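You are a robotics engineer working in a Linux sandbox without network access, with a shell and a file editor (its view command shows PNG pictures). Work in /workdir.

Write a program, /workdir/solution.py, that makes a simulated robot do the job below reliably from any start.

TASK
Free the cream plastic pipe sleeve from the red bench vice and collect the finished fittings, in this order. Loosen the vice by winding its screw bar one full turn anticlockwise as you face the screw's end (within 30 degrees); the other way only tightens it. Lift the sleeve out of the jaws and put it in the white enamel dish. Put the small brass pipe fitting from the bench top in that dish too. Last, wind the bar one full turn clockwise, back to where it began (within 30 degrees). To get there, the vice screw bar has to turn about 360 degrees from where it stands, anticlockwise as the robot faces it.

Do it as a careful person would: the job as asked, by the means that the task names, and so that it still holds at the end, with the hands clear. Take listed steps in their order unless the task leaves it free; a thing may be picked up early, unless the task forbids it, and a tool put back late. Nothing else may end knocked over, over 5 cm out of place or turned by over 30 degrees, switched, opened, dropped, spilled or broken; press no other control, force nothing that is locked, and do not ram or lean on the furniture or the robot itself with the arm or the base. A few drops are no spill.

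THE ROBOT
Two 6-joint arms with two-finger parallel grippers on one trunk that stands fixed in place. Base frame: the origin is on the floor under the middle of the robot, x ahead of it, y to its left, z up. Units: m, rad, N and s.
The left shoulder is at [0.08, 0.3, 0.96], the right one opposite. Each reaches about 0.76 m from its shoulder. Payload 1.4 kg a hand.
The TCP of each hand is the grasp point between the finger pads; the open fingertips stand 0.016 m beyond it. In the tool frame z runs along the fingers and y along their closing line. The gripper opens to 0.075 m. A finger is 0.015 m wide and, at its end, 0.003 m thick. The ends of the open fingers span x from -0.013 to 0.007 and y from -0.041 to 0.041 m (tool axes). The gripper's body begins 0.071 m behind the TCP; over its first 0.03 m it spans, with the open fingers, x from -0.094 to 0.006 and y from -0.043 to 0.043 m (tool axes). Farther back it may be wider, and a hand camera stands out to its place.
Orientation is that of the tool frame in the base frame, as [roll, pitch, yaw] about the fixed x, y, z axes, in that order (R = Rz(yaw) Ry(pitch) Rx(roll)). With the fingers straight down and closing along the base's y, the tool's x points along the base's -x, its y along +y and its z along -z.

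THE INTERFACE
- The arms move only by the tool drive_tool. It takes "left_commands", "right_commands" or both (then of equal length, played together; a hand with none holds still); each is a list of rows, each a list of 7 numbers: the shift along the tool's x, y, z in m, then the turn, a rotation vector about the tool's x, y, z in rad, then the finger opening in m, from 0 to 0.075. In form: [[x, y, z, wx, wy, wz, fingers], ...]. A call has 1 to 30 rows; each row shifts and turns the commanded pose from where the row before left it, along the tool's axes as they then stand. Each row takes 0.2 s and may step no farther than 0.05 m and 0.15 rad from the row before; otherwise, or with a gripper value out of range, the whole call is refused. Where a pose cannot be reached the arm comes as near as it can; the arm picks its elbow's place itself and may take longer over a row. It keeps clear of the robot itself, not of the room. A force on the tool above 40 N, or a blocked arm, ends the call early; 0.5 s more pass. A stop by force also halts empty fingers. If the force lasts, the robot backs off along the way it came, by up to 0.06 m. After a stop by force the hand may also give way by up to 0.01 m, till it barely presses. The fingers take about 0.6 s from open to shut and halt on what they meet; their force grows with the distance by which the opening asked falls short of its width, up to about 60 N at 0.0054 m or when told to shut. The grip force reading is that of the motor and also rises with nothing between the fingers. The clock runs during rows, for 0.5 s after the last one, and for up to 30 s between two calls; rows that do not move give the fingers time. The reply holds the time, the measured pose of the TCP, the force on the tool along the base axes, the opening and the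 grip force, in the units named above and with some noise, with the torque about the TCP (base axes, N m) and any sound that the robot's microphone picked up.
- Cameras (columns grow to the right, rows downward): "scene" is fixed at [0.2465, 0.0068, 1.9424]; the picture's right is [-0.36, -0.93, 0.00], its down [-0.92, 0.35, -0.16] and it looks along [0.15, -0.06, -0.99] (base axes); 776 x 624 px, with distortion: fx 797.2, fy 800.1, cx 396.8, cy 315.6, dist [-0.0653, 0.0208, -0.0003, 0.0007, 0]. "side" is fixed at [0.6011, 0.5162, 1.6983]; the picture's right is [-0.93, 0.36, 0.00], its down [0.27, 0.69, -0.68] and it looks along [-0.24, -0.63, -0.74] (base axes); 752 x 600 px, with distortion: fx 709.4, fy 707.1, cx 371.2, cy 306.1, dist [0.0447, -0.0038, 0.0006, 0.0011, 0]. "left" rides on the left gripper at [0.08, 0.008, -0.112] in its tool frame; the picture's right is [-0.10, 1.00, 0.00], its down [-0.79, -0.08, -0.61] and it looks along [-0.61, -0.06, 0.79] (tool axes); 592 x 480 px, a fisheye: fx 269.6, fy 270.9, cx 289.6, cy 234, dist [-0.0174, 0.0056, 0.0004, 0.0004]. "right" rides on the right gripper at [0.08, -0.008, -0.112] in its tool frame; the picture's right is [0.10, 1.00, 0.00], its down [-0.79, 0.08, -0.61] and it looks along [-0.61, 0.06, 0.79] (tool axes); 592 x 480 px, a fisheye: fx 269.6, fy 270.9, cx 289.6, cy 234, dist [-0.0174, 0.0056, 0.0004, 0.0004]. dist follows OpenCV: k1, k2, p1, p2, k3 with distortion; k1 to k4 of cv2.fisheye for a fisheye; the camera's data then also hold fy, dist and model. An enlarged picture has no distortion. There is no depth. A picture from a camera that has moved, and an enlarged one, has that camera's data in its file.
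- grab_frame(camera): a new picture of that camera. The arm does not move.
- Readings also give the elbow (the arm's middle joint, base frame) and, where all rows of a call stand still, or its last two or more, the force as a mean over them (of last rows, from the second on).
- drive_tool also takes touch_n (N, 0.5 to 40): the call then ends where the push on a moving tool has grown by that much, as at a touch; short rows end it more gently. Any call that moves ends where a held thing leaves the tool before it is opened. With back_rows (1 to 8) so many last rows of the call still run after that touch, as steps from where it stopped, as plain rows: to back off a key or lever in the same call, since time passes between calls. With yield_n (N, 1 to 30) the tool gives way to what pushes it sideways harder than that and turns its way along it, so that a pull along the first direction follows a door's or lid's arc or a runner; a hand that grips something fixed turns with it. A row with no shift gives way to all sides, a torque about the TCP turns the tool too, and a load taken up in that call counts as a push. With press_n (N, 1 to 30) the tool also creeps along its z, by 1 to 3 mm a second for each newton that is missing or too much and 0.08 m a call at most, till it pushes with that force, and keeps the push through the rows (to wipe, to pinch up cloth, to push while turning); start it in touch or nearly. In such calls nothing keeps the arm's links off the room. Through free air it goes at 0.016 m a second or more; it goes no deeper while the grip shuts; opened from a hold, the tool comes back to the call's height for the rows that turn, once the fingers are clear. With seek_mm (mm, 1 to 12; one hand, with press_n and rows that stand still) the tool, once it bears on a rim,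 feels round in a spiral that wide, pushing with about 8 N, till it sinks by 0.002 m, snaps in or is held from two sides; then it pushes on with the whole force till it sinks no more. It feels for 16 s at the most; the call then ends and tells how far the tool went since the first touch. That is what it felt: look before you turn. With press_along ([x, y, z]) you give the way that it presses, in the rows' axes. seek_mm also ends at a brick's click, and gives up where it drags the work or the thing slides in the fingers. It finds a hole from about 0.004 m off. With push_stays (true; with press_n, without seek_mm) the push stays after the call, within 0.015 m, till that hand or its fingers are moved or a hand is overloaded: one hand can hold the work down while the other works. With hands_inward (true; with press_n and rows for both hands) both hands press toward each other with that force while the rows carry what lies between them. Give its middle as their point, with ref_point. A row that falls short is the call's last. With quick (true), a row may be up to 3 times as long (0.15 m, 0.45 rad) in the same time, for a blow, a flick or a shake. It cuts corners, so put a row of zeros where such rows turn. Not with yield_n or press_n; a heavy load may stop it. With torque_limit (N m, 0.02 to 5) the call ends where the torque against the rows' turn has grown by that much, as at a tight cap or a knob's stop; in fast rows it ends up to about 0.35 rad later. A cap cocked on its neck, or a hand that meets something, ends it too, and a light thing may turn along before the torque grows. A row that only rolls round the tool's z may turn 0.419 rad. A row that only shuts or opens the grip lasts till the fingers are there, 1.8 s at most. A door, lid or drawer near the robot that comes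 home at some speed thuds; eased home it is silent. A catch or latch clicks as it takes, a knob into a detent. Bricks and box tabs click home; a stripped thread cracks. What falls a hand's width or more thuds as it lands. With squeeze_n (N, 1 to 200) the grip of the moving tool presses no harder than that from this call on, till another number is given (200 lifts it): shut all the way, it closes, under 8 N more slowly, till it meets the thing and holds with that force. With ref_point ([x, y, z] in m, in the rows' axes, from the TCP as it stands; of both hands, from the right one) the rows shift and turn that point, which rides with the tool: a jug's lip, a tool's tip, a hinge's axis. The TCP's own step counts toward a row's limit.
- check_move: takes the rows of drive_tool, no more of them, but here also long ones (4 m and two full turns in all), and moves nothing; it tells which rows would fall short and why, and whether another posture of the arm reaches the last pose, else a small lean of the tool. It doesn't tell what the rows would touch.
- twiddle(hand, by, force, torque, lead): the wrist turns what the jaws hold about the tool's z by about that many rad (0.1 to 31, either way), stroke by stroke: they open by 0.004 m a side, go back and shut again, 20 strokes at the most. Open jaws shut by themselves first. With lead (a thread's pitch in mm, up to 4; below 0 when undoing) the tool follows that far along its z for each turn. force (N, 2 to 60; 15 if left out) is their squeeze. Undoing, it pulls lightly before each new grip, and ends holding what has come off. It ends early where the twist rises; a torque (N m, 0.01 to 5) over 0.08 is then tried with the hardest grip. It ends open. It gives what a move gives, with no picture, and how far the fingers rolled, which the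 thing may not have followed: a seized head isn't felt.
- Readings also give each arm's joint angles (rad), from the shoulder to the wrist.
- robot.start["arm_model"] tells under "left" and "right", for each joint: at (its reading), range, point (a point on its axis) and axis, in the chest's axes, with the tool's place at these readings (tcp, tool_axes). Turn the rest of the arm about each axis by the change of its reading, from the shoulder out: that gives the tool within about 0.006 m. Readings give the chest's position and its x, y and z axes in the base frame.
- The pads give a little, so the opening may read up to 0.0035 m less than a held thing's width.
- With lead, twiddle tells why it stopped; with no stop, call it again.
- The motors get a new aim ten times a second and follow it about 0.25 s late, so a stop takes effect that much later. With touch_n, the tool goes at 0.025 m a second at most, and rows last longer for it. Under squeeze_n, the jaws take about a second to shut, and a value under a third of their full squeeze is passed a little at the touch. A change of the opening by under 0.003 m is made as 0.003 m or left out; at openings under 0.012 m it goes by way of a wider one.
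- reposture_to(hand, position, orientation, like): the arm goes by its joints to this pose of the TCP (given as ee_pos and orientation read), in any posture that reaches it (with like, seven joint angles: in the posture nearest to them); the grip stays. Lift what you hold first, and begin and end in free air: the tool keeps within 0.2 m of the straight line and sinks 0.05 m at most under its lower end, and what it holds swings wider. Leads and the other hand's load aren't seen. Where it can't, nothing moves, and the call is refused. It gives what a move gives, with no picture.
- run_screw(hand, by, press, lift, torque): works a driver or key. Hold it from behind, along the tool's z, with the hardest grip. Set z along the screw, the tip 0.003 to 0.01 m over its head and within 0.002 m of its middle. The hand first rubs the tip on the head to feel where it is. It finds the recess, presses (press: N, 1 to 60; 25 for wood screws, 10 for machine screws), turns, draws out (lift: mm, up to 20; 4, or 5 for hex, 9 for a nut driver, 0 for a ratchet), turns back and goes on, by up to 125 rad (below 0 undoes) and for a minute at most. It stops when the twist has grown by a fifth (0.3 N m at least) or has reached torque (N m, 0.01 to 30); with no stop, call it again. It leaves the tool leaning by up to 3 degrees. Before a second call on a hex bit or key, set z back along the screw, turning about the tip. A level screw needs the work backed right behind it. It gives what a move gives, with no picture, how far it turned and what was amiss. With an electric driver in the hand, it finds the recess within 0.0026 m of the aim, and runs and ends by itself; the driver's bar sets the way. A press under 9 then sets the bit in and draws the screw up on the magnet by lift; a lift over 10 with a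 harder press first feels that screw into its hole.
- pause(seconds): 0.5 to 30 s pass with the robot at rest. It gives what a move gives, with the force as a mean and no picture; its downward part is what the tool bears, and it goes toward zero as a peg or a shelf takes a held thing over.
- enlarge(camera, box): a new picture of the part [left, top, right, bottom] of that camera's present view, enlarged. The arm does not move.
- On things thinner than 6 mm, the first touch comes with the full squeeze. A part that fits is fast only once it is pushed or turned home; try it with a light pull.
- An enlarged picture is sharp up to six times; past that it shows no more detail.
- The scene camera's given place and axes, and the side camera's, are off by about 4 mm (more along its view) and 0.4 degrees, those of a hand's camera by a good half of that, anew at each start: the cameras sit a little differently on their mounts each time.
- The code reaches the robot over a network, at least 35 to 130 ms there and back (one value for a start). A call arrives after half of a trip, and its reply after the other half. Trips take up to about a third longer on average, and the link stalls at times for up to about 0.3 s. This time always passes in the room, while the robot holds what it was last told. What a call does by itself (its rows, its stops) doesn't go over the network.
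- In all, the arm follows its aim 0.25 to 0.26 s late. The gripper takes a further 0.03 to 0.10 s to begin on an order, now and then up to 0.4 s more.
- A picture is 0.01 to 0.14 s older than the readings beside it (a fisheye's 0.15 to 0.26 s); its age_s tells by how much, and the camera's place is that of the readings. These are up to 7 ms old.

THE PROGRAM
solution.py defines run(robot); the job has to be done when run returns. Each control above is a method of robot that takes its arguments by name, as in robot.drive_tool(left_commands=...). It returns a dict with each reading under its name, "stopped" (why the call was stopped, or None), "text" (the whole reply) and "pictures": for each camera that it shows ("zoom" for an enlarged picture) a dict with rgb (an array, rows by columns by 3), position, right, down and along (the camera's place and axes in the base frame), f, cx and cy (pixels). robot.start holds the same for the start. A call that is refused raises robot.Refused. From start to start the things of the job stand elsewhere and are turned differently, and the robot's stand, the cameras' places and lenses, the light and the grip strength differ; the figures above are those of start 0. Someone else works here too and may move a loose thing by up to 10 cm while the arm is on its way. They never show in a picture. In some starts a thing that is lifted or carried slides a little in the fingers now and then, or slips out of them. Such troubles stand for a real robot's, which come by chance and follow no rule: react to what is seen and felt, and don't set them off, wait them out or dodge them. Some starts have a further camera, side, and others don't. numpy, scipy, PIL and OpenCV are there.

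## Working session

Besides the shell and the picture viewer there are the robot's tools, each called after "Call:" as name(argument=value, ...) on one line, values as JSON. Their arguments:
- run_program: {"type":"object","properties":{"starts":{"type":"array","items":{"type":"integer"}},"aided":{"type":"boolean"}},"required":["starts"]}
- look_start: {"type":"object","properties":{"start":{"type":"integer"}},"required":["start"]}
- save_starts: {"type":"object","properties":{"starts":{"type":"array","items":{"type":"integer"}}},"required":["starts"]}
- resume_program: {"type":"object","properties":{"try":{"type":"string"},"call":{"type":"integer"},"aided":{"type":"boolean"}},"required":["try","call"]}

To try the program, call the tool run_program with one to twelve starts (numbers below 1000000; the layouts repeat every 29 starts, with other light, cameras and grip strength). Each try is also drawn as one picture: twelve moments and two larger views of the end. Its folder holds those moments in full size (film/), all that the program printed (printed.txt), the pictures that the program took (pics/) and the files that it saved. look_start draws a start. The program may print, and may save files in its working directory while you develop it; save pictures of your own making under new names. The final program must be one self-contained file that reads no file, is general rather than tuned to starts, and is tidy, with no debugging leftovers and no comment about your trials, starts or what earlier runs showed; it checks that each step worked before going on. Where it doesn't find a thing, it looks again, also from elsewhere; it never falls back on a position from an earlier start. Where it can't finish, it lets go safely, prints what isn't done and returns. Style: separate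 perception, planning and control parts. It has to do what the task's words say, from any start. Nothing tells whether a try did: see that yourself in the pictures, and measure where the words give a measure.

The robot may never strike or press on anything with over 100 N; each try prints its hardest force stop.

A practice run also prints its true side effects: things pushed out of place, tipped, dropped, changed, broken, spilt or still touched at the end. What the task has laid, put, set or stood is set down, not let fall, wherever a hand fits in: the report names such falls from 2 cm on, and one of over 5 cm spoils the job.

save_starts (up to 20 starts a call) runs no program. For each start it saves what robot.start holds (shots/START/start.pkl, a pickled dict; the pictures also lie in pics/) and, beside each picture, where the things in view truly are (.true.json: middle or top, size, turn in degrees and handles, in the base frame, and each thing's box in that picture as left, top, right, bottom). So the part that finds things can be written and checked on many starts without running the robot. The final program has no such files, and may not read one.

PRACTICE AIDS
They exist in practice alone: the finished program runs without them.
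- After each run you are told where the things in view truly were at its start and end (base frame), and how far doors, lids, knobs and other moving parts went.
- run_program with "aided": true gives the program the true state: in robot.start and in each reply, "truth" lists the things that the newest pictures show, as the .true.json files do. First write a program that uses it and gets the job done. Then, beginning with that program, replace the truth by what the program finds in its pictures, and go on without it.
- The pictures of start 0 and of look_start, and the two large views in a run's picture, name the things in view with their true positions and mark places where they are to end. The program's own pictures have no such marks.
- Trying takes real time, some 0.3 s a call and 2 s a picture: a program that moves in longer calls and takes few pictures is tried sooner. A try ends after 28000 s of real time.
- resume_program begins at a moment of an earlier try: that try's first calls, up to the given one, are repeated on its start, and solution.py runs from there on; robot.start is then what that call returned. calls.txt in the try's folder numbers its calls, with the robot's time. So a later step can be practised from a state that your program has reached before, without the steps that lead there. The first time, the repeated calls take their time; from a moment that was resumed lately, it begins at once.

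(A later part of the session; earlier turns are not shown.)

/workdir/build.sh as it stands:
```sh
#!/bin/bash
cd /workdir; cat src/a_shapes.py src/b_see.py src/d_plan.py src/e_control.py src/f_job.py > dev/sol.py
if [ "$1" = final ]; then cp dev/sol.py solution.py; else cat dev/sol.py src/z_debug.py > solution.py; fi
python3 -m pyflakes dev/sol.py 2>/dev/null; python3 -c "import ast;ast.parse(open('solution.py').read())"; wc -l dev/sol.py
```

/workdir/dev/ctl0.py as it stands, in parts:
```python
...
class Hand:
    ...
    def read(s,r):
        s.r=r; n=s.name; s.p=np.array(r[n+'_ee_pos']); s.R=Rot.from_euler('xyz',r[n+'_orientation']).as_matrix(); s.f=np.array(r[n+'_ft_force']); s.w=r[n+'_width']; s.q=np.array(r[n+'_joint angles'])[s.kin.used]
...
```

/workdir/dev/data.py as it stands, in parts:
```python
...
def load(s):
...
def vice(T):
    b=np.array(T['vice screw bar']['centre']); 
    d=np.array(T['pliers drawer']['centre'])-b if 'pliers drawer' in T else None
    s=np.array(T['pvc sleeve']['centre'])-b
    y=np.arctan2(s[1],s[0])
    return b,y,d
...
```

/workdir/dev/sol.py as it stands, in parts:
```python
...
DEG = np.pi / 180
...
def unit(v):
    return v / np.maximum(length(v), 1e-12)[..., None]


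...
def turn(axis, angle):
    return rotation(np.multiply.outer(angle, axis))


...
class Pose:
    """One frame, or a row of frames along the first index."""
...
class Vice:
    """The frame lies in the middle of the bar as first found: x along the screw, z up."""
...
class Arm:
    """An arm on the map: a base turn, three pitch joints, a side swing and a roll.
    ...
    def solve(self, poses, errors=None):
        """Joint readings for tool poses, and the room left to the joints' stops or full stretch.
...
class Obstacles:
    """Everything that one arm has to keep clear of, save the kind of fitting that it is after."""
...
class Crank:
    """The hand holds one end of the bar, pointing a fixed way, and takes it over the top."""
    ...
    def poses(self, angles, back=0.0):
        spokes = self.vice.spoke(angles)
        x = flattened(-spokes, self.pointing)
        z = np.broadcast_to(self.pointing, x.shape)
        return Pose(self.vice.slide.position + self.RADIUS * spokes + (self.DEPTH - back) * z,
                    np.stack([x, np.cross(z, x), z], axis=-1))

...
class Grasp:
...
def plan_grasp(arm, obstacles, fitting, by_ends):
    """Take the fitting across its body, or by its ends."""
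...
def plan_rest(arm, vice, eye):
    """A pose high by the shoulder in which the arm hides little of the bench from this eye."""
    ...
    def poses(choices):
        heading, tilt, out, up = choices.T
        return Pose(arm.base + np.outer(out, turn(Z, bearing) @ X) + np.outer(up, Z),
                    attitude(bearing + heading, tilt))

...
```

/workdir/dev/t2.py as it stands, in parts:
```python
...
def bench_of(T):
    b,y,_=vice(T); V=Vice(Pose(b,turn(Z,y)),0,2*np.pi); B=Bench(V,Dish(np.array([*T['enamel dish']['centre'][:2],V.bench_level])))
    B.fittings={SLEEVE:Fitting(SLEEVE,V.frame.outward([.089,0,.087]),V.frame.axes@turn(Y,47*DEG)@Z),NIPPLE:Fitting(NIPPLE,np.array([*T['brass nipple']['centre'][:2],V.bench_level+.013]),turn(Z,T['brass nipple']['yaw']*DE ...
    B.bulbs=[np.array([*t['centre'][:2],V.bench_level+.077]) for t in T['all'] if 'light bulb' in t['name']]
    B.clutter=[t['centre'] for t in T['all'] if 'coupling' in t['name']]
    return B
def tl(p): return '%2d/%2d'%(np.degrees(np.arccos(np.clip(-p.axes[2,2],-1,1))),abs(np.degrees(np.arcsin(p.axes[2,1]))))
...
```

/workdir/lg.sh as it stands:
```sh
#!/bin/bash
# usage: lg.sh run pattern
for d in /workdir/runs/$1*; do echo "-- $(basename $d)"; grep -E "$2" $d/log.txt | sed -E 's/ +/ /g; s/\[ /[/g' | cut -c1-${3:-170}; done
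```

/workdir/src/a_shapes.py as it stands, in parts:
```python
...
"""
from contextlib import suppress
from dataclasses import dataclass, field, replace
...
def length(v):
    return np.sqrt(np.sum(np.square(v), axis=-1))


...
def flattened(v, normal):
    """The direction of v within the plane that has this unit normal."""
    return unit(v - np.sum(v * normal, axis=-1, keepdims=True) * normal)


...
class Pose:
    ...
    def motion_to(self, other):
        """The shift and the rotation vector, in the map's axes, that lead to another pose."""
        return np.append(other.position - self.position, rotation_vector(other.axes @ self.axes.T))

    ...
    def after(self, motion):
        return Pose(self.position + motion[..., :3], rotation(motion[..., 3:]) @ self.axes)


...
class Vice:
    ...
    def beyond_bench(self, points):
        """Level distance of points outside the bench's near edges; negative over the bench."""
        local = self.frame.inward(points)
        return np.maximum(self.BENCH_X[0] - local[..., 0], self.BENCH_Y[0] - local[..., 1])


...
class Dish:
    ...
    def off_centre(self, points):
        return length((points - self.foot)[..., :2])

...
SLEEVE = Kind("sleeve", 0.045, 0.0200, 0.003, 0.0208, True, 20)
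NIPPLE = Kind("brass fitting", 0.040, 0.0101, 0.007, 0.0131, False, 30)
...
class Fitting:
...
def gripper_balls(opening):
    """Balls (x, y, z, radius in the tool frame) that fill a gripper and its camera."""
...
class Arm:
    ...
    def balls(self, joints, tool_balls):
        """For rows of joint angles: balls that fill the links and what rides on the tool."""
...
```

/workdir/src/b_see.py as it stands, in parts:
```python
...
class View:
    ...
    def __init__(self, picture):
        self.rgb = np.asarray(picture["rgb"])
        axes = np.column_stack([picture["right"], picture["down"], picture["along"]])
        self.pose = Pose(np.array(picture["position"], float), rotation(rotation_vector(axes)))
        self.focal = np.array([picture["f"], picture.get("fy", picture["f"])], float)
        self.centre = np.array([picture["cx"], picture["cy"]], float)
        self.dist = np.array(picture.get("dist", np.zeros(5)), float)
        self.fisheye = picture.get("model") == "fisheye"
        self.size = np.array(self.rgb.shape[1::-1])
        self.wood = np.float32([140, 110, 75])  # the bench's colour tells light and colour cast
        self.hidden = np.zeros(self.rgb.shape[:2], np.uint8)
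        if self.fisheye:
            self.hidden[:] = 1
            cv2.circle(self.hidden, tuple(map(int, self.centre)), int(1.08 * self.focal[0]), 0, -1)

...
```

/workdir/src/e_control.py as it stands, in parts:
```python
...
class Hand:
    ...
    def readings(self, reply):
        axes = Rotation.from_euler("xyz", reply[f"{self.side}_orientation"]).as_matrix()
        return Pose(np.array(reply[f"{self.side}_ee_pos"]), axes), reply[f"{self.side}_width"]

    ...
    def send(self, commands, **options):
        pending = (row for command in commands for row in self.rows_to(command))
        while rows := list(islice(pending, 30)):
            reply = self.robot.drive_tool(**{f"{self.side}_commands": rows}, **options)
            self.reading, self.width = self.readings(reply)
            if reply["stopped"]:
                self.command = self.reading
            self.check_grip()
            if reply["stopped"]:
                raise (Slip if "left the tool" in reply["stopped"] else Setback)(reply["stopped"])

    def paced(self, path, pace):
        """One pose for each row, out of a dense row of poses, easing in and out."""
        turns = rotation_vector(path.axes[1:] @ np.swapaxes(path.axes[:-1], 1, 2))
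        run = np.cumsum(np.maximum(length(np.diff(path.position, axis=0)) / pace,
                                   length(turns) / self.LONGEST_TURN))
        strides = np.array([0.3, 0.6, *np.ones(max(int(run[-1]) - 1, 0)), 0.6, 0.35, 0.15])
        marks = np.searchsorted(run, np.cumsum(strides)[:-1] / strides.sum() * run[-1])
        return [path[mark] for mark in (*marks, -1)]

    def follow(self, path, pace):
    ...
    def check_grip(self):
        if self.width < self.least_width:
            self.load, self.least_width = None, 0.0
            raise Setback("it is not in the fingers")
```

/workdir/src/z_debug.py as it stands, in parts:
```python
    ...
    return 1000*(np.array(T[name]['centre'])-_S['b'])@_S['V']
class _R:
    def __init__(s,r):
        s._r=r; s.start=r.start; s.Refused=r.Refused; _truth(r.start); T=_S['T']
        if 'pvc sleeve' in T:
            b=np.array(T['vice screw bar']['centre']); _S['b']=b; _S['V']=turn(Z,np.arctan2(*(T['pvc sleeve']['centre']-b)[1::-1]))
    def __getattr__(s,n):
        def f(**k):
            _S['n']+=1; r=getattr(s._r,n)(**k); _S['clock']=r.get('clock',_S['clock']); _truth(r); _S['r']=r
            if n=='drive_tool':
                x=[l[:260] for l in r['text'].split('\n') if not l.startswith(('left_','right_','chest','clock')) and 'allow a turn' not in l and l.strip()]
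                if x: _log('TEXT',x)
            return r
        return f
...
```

```bash
cd /workdir && sed -i 's/np.float32(\[140, 110, 75\])/np.float32([150, 118, 83])/' src/b_see.py; awk '/== pick left/{f=1} f' runs/013_start53/log.txt | sed -E 's/ +/ /g; s/\[ /[/g' | cut -c1-200 | head -48; ./lg.sh 013 'NOPLACE|TEXT|END' 130
```

```text
137.6 #77 == pick left
146.2 #78 send l 1 at [-144.6 422. 162.6] err [0.5 -1.5 2.1] [-0. -0.4 0.2] f [0.5 0.3 2.4] w 0.0661
150.4 #79 send l 16 at [174.6 402.9 35.1] err [-1.1 1.8 3.6] [-0.2 -0.1 -0.2] f [-12.6 3. -4.1] w 0.0661
150.4 #80 PLACE left brass fitting 1.00/0.93 [2.2 5.4 -1.8 0.4 -0.4 -0.7] err [3. 1.1 1.9 0.3 1.3 1.4]
152.7 #81 send l 8 at [185.3 399.7 7.6] err [-0.3 -2.5 8.5] [-0.5 -0.6 0.3] f [0.3 -0.5 1.7] w 0.0661
152.7 #81 reach miss [-0.9 4.2 -4.9 0.3 0.5 -0.5]
152.7 #82 PLACE left brass fitting 0.75/0.92 [-0.1 2.3 0. 0.2 0.2 -0.2] err [3.1 -1.1 1.9 0. 1.2 1.6]
155.0 #83 send l 8 at [193.1 408.4 -26.1] err [0.9 -0.6 8.4] [0. -1. 0.1] f [0.1 0.1 1.6] w 0.0661
156.6 #84 send l 5 at [192.1 408.3 -27.6] err [0.8 0.9 6.8] [0.4 -1. -0. ] f [-3.7 -0.2 0.8] w 0.0661
158.2 #85 send l 5 at [192.4 407.7 -27.8] err [1.1 1.8 5.3] [0.8 -1.1 -0.2] f [-4.7 0.4 -0.5] w 0.0661
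159.8 #86 send l 5 at [192.1 406.4 -27.2] err [1. 1.5 4.4] [0.6 -0.5 -0.2] f [4.8 -0.1 2.9] w 0.0661
159.8 #86 reach miss [0.1 -0.1 1.1 0.1 -0.6 0. ]
161.5 #87 send l 1 at [191.1 407.1 -27.3] err [0.1 2.3 4.3] [0.6 -0.5 0.2] f [5.6 -1.1 2.8] w 0.0394
164.5 #88 TEXT ['stopped in row 11 (left hand): the held thing left the tool; the commanded pose is now the measured one']
164.5 #88 SETBACK stopped in row 11 (left hand): the held thing left the tool; the commanded pose is now the measured one
166.1 #89 SETBACK it is not in the fingers
166.1 #89 == let_go left
167.7 #90 send l 1 at [174. 402. 16.5] err [-0.7 2.5 -9.6] [0.3 1.1 0.1] f [-4.8 0.7 -2.6] w 0.0661
169.7 #91 send l 7 at [174.5 401.5 60.3] err [-0.3 1.8 4.4] [0.1 -0.8 0. ] f [-6.6 0.3 -3.8] w 0.0661
169.7 #91 == search_for 
173.8 #92 send l 16 at [-146.5 424.3 163. ] err [-1.1 1. 2.5] [-0. 0.2 -0. ] f [0.2 -2.4 2.7] w 0.0661
173.8 #96 SURVEY scene dish [210.8 151.8 -28. ] [212.5 152.2 -27. ] | sleeve [206. 145.2 -18.5] [0. 0. 1.] [209.9 146.9 -19. ] 0 | brass fitting [197.6 415.8 -32.9] [-0.3 0.9 -0. ] [199.2 418. -32. ] 
173.8 #96 grasp R False 148.2 tilt 85 incl 14 [-1.9 -3.9 8.4]
173.8 #96 grasp R True 76.3 tilt 83 incl 11 [-1. 0. 9.]
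173.8 #96 plan_into_dish R 9.3 tilt 42 incl 15 [240.6 155.2 -12.8] [0. 1. 0.3]
173.8 #96 grasp L False 3.6 tilt 43 incl 1 [-1.3 -0. 9.3]
173.8 #96 plan_into_dish L 9.0 tilt 35 incl 35 [235.1 175.8 -14.7] [0.1 0.9 0.5]
173.8 #96 grasp L True 3.3 tilt 29 incl 0 [-1. 0. 8.5]
173.8 #96 plan_into_dish L 6.9 tilt 36 incl 4 [199.8 175.7 -18.4] [0.9 0.5 0.1]
173.8 #96 == pick left
181.6 #97 send l 1 at [-146.5 424.3 163. ] err [-1.1 1. 2.5] [-0. 0.2 -0. ] f [-0.3 -2.4 1.5] w 0.0661
185.7 #98 send l 16 at [175.4 409.7 36. ] err [-0.9 1.6 4.5] [-0.4 -0. -0.3] f [-7. 1.6 -2.9] w 0.0661
185.7 #99 PLACE left brass fitting 0.76/0.97 [-0.3 -1.7 -1.4 -0.3 0.2 -0.4] err [3.3 0.4 3.4 0.3 1. 2.1]
188.1 #100 send l 8 at [185.3 410. 6.1] err [-0.4 0.4 7.9] [-0.5 -0.7 -0.2] f [1.4 -0.5 1.9] w 0.0661
188.1 #100 reach miss [-0.5 1.1 -3.4 0.1 0.6 -0.1]
188.1 #101 PLACE left brass fitting 0.52/0.87 [0.2 -0. 1.9 0. -0.2 -0.1] err [3.2 0.5 1.5 0.3 1.2 2.2]
190.2 #102 send l 7 at [194.4 411.7 -26.3] err [0.8 -2.2 7.6] [-0.5 -0.6 -0. ] f [1.5 -0.5 1. ] w 0.0661
191.7 #103 send l 5 at [194.9 413.4 -27.4] err [2.5 -2.7 6.2] [-0.4 -0.6 0.1] f [2.2 -0.2 1.1] w 0.0661
193.3 #104 send l 5 at [194.5 413.2 -27.6] err [3.6 -3.7 4.9] [-0.3 -0.8 -0.3] f [3.9 -2.4 1.7] w 0.0661
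194.9 #105 send l 5 at [194.5 413.3 -27.4] err [4.8 -4.5 3.8] [-0.2 -1. -0.5] f [6.6 -1.9 2.9] w 0.0661
194.9 #105 reach miss [-1.5 0.9 1.4 -0.2 0.3 0.3]
196.9 #106 send l 1 at [194.4 413.7 -27.4] err [4.8 -4.1 3.8] [-0.1 -1. -0.5] f [5.1 -1.4 2. ] w 0.0394
199.6 #107 send l 11 at [170.7 411.7 11.7] err [-2. 0.6 -14.8] [-0. 1.5 -0.3] f [0.8 0. -3.8] w 0.0394
199.6 #107 == put_in_dish left
199.6 #107 plan_into_dish L 6.3 tilt 47 incl -17 [240.8 152.5 -16.5] [-0.2 0.9 -0.3]
205.8 #108 send l 18 at [231.9 155.3 53.6] err [-1.7 3. 4.9] [0. 0.1 -0.1] f [3.3 -0.8 1.9] w 0.0392
205.8 #109 PLACE left Dish 0.96 [0. -0.8 4.5 0.1 0.2 -0. ] err [6.9 3.3 -4.8 0.1 0.8 2.1]
208.3 #110 send l 9 at [235.1 153.2 -7.4] err [-0.5 3.7 -9.2] [0.6 1.1 -0.3] f [3.7 -2.7 0.3] w 0.0392
-- 013_start22
259.0 #126 END cpu 35
-- 013_start24
 16.5 #14 NOPLACE right Dish 0.92/0.46 [-2.7 3. -1.4 4.4 -0.5 -1.4] err [2.6 -3.2 1.3 -4.4 0.4 1.4]
234.1 #121 END cpu 30
-- 013_start35
237.2 #117 END cpu 32
-- 013_start46
228.6 #119 END cpu 29
-- 013_start51
250.4 #123 END cpu 30
-- 013_start53
 17.6 #14 NOPLACE right Dish 0.90/0.38 [-8. 0. 7. 3.7 -0. -2.8] err [7.2 -0.2 -6.5 -3.7 -0.3 2.8]
 52.9 #29 TEXT ["right hand out of reach, approached as far as the arm can: row 1 (row 1: the arm can't take that pose from this p
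164.5 #88 TEXT ['stopped in row 11 (left hand): the held thing left the tool; the commanded pose is now the measured one']
245.1 #129 TEXT ['right hand out of reach, approached as far as the arm can: row 1 (row 1: joint 3, 6 at its end (1 is at the shou
279.8 #145 END cpu 40
-- 013_start56
245.3 #125 END cpu 32
-- 013_start67
143.8 #76 NOPLACE left brass fitting 0.29/0.79/0.00 [-0.1 -0. 0.1 -0. 0. -0.1] err [-6.1 0. 1.2 0.3 0.9 0.4]
256.0 #132 END cpu 41
```

```bash
cd /workdir && grep -E '#(2[0-9]|3[0-1]|12[0-9]|13[0-2]) ' runs/013_start53/log.txt | sed -E 's/ +/ /g; s/\[ /[/g' | cut -c1-330; grep crank runs/013_start53/log.txt
```

```text
 34.0 #20 send r 18 at [-40. -66.1 25.6] err [0.2 -0.5 1.8] [-0.2 -0.1 0.2] f [0.3 -2.4 2.9] w 0.0419
 34.0 #21 PLACE right Vice 0.99 [-3.6 -2.1 -0.1 0.6 -0.2 0.3] err [9.1 5.5 -11.9 -5.1 0.8 0.8]
 34.0 #21 BAR thought 0.0 read -1.0 clarity 0.79 true 0.0
 35.9 #22 send r 6 at [-24.4 -62. 13.2] err [0.1 -0.3 1.6] [-0.4 0.1 0.1] f [-0.4 0.7 2.2] w 0.0419
 35.9 #22 reach miss [0.2 -0.2 0.2 0.2 -0.2 0. ]
 37.9 #23 send r 7 at [-3.2 -57.4 -2. ] err [-1.4 -0.3 -0.3] [-0.1 0. -0.3] f [-1.5 0.3 1.9] w 0.0419
 39.5 #24 send r 5 at [-3.3 -57.6 -4. ] err [-2.7 -0.4 -4. ] [-0. 0.6 -0.4] f [-2. 0.1 -1.7] w 0.0419
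 41.0 #25 send r 5 at [-1.7 -57.5 -1. ] err [-2.3 -0.5 -4.1] [-0.1 0.6 -0.3] f [0.9 1.5 -2.6] w 0.0419
 41.0 #25 reach miss [-0. 0.1 1. 0. -0.2 -0. ]
 43.8 #26 send r 1 at [-2.2 -57. -0.6] err [-2.8 0. -3.7] [-0.2 0.6 -0.1] f [-0.4 0.7 0.3] w 0.0119
 51.5 #28 send r 33 at [-0.9 62.3 2.4] err [4.5 5.6 5.7] [4.1 -0.8 -1.3] f [4.5 1.4 1.9] w 0.0117
 52.9 #29 TEXT ["right hand out of reach, approached as far as the arm can: row 1 (row 1: the arm can't take that pose from this posture; short by 0.0 m and 0.07 rad)"]
 52.9 #29 send r 1 at [0.2 62. 2.7] err [5.6 5.2 6. ] [4.4 -0.8 -1.5] f [-0.1 0. -1.2] w 0.0416
 55.1 #30 send r 8 at [-36.8 50.2 14.6] err [0.3 0.8 -1.1] [4.2 -0.6 -0.9] f [0.7 1.9 -0.7] w 0.0416
 55.1 #31 PLACE right Vice 0.87 [-3.1 -0.7 3. 0.3 -0.3 0.1] err [15.2 2.5 -3. -6.1 -0.7 0.9]
 55.1 #31 BAR thought 177.8 read 176.8 clarity 0.70 true 174.9
222.6 #120 SURVEY scene dish [210.8 151.6 -28. ] [212.5 152.2 -27. ] | sleeve [202.8 144.6 -18.5] [-0. 0. 1.] [204. 145.4 -19. ] 0 | brass fitting [236.7 146.9 -32.9] [-0.3 0.9 -0. ] [238. 147.4 -28. ] 78 bulbs 3 clutter 2508
222.6 #120 == wind 
222.6 #120 crank R 4.9 [84.7 18. -50. ]
222.6 #120 crank L 1460.4 [99.9 -0. -5.2]
225.1 #121 send r 1 at [-95.5 -182.1 145.4] err [-8.3 -8.9 -15. ] [4.2 -0.3 -1.5] f [-0.4 0. 0.2] w 0.0423
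225.1 #121 == make_stroke right
229.3 #122 send r 16 at [-47.9 41. 37.1] err [-2.3 -5.1 -1.1] [4. 0.3 -1.5] f [0.2 -1.5 1.4] w 0.0423
229.3 #123 PLACE right Vice 0.92 [0.9 -0.4 -2.2 0.4 0.2 0.7] err [14.1 0.8 -2.3 -6.5 -0.4 1.3]
229.3 #123 BAR thought 345.1 read 345.1 clarity 0.80 true 348.2
231.2 #124 send r 6 at [-31.2 50.5 31.3] err [-3.4 -4.5 1.1] [3.9 -0.3 -1.9] f [-2.5 -1.8 -0.2] w 0.0423
231.2 #124 reach miss [1.2 -0.7 -2.3 0.1 0.7 0.4]
233.2 #125 send r 7 at [-6.5 55.5 17.5] err [-2.4 -3.8 2.9] [4.1 -0.7 -1.9] f [-2.3 -1.4 1.3] w 0.0423
234.8 #126 send r 5 at [-6.6 56.5 15.8] err [-1.6 -2.2 2.7] [4.1 -0.4 -1.6] f [-1. -2.3 0. ] w 0.0423
234.8 #126 reach miss [-1. -1.7 -0.2 -0.1 -0.2 -0.4]
237.8 #127 send r 1 at [-8.8 57.1 12.5] err [-3.8 -1.4 -0.6] [3.9 0.5 -0.9] f [-0.4 -1.3 1.3] w 0.0121
245.1 #129 TEXT ['right hand out of reach, approached as far as the arm can: row 1 (row 1: joint 3, 6 at its end (1 is at the shoulder); short by 0.003 m and 0.035 rad)']
245.1 #129 send r 32 at [-4.6 -58.8 -11.4] err [-0.5 -3.4 1.8] [1. -1.6 0.5] f [-0.3 0.4 3.4] w 0.0121
246.1 #130 send r 1 at [-4.8 -58.4 -11.5] err [-0.7 -3. 1.7] [1.4 -1.6 0.1] f [-0.1 -1.5 1.9] w 0.0421
248.2 #131 send r 8 at [-40.2 -66.1 4.2] err [-3.2 -3.9 -0.7] [1.9 -1.2 -0. ] f [1.4 0.1 0.2] w 0.0421
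248.2 #132 PLACE right Vice 0.96 [0.7 0.3 -0.5 -0.2 0.4 0.4] err [9.8 6.8 -11.7 -5.2 1. 0.5]
248.2 #132 BAR thought 169.0 read 173.0 clarity 0.84 true 169.6
 28.3 #18  crank R 3.6 [ 84.7  18.  -50. ]
 28.3 #18  crank L 1461.8 [99.9 -0.  -5.2]
222.6 #120  crank R 4.9 [ 84.7  18.  -50. ]
222.6 #120  crank L 1460.4 [99.9 -0.  -5.2]
```

```bash
cd /workdir && sed -n '27,31p' runs/013_start53/calls.txt | cut -c1-300; grep -h 'out of reach' runs/*/log.txt | cut -c1-260 | tail -20; grep -l 'out of reach' runs/*/log.txt; python3 - <<'E'
import sys; sys.path.insert(0,'dev')
from sol import *; from data import *
np.set_printoptions(precision=3,suppress=True,linewidth=170)
st,T=load(53); a=Arm(st,'right'); b,y,_=vice(T); V=Vice(Pose(b,turn(Z,y)))
c=Crank(V,unit(V.frame.axes@np.array([.847,.18,-.5])))
print(a.solve(c.poses(np.array([-14,-5,0,90,180,185,194])*DEG))); print(a.low,a.high); print(st['arm_model']['right']['range'])
E
```

```text
27 50.4 s drive_tool
28 51.5 s drive_tool
29 52.9 s drive_tool
30 55.1 s drive_tool
31 55.2 s grab_frame
184.9 #93 TEXT ["right hand out of reach, approached as far as the arm can: row 3 (row 3: the arm can't take that pose from this posture; short by 0.02 m and 0.07 rad)"]
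 52.9 #29 TEXT ["right hand out of reach, approached as far as the arm can: row 1 (row 1: the arm can't take that pose from this posture; short by 0.0 m and 0.07 rad)"]
245.1 #129 TEXT ['right hand out of reach, approached as far as the arm can: row 1 (row 1: joint 3, 6 at its end (1 is at the shoulder); short by 0.003 m and 0.035 rad)']
runs/011_start3/log.txt
runs/013_start53/log.txt
(array([[ 0.311, -0.508,  2.989, -0.379,  1.735,  1.983],
       [ 0.29 , -0.567,  2.943, -0.275,  1.716,  1.837],
       [ 0.284, -0.591,  2.915, -0.224,  1.711,  1.758],
       [ 0.701, -0.394,  2.382,  0.186,  2.065,  0.316],
       [ 1.008,  0.039,  2.398, -0.125,  2.306, -0.915],
       [ 1.013,  0.057,  2.417, -0.16 ,  2.31 , -0.988],
       [ 1.019,  0.087,  2.457, -0.226,  2.314, -1.125]]), array([0.066, 0.112, 0.14 , 0.672, 0.657, 0.637, 0.598]))
[-2.583 -1.536  0.035 -1.536  0.035 -2.059] [3.019 2.059 3.054 1.536 3.107 2.059]
[[-2.58309, 3.01942], [-1.53589, 2.05949], [0.0, 0.0], [0.03491, 3.05433], [-1.53589, 1.53589], [0.03491, 3.10669], [-2.05949, 2.05949]]
```

```bash
cd /workdir && python3 - <<'E'
p='src/e_control.py'; s=open(p).read()
old=s[s.index("            self.reading, self.width = self.readings(reply)\n            if reply"):s.index("    def paced")]
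new='''            self.reading, self.width = self.readings(reply)
            self.command = self.command_after(reply)
            self.check_grip()
            if reply["stopped"]:
                raise (Slip if "left the tool" in reply["stopped"] else Setback)(reply["stopped"])

    def command_after(self, reply):
        """The robot takes back the part of a command that was stopped or fell short."""
        if reply["stopped"]:
            return self.reading
        short = re.findall(r"short by ([\\d.]+) m and ([\\d.]+) rad", reply["text"]) or [(0, 0)]
        miss = self.command.motion_to(self.reading).reshape(2, 3)
        taken_back = unit(miss) * np.minimum(length(miss), np.array(short[-1], float))[:, None]
        return self.command.after(taken_back.ravel())

'''
s=s.replace(old,new); open(p,'w').write(s)
p='src/a_shapes.py'; s=open(p).read()
s=s.replace("from contextlib import suppress","import re\nfrom contextlib import suppress"); open(p,'w').write(s)
E
./build.sh; for r in 012_start3 011_start3 010_start36 013_start67 011_start93; do grep SURVEY runs/$r/log.txt | sed -E 's/.*brass fitting//; s/ +/ /g' | awk -F'[][]' '{print $6}' | uniq | head -3 | tr '\n' '|'; echo $r; done
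cd dev; cat > t6.py <<'E'
from t2 import *
def one(i):
    s=i%100; rng=np.random.default_rng(i)
    st,T=load(s); B=bench_of(T); A={h:Arm(st,h) for h in ('left','right')}; eye=np.array(st['pictures']['scene']['position'])
    rest={h:A[h].balls(A[h].solve(plan_rest(A[h],B.vice,eye))[0][None],gripper_balls(.05))[0] for h in A}; oth={'left':'right','right':'left'}
    n=B.fittings[NIPPLE]; B.fittings[SLEEVE]=Fitting(SLEEVE,B.dish.foot+[0,-.015,.028],Z)
    while True:
        c=n.centre+turn(Z,rng.uniform(0,7))@X*rng.uniform(.05,.105)
        if B.vice.beyond_bench(c)<-.025 and B.dish.off_centre(c)>.085 and all(length((c-b)[:2])>.05 for b in B.bulbs) and all(length((c-b)[:2])>.04 for b in B.clutter): break
    n.centre=c; n.axis=turn(Z,rng.uniform(0,7))@X
    P=[]
    for h in A:
        if length(c-A[h].shoulder)>.76: continue
        O=Obstacles(B,rest[oth[h]],NIPPLE)
        for e in [False,True]:
            k,g=plan_grasp(A[h],O,n,e); P.append((k,h,e,tl(g.visit.pose)))
    return (*min(P,default=(9999,'-',0,'')),i,round(float(length((c-A['left'].shoulder)[:2])),3),round(float(min([length((c-b)[:2]) for b in B.bulbs],default=1)),3),round(float(-B.vice.beyond_bench(c)),3),int(np.degrees(np.arccos(abs(n.axis@flattened(c-A['left'].base,Z))))))
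if __name__=='__main__':
    from multiprocessing import Pool
    R=sorted(Pool(2).map(one,range(300)),reverse=True)
    for r in R[:32]: print('%.0f'%r[0],*r[1:])
E
time python3 t6.py
```

```text
1708 dev/sol.py
120.8 515.7 -32. |335. 48.3 -28. |012_start3
120.8 515.7 -32. |167.1 458.7 -32. |011_start3
325.5 286.5 -32. |312.2 369. -32. |178.7 173.3 -29. |010_start36
152.1 569.6 -32. |160. 475. -32.|208.8 231. -28. |013_start67
192.7 410.6 -33. |193.7 555.9 -33. |011_start93
520 left False 68/49 36 0.739 0.092 0.303 67
519 left False 68/49 136 0.748 0.121 0.3 39
427 left False 64/41 236 0.737 0.118 0.289 29
388 left False 61/36 178 0.713 0.079 0.268 75
332 left False 62/36 249 0.723 0.112 0.272 6
298 left False 29/20 229 0.627 0.05 0.18 18
296 left False 60/33 93 0.72 1.0 0.166 5
240 left False 57/26 119 0.704 0.08 0.294 31
227 left False 57/24 194 0.689 0.169 0.279 76
212 left False 40/32 120 0.67 0.061 0.228 84
168 left False 55/19 149 0.68 0.11 0.229 79
152 left False 53/15 220 0.681 0.077 0.236 6
143 left False 55/19 124 0.694 1.0 0.172 42
74 left False 52/10 65 0.671 0.123 0.3 35
66 left False 52/11 248 0.684 1.0 0.187 31
65 left False 50/ 0 66 0.539 0.055 0.31 5
62 left False 50/ 2 158 0.609 0.065 0.137 16
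55 left False 52/ 8 148 0.673 1.0 0.181 50
54 left False 52/ 7 64 0.675 0.056 0.149 46
53 left False 46/ 6 7 0.635 0.153 0.195 28
44 left True 51/ 3 104 0.64 0.089 0.241 84
44 left False 50/ 1 287 0.601 0.055 0.148 64
30 left False 51/ 4 265 0.667 0.177 0.241 34
26 left True 50/ 0 266 0.516 0.055 0.287 81
25 left True 51/ 3 141 0.603 0.148 0.138 19
24 left True 50/ 0 107 0.647 0.126 0.215 40
19 left False 64/ 0 202 0.684 1.0 0.101 50
17 left False 50/ 1 181 0.577 0.057 0.182 2
15 left True 68/ 0 293 0.686 1.0 0.103 47
15 left False 50/ 1 262 0.636 0.089 0.236 6
14 left False 48/ 0 258 0.574 0.079 0.114 63
13 left False 54/ 0 28 0.662 0.071 0.135 34
real	3m7.461s
user	6m2.181s
sys	0m2.380s
```

```bash
cd /workdir && python3 - <<'E'
p='src/z_debug.py'; s=open(p).read()
s=s.replace("s._r=r; s.start=r.start;","s._r=r; s.start={**r.start,'pictures':{k:v for k,v in r.start['pictures'].items() if k!='side' or not _NOSIDE}};")
s=s.replace("class _R:","_NOSIDE=True\nclass _R:")
open(p,'w').write(s)
E
./build.sh
```

```text
1708 dev/sol.py
```

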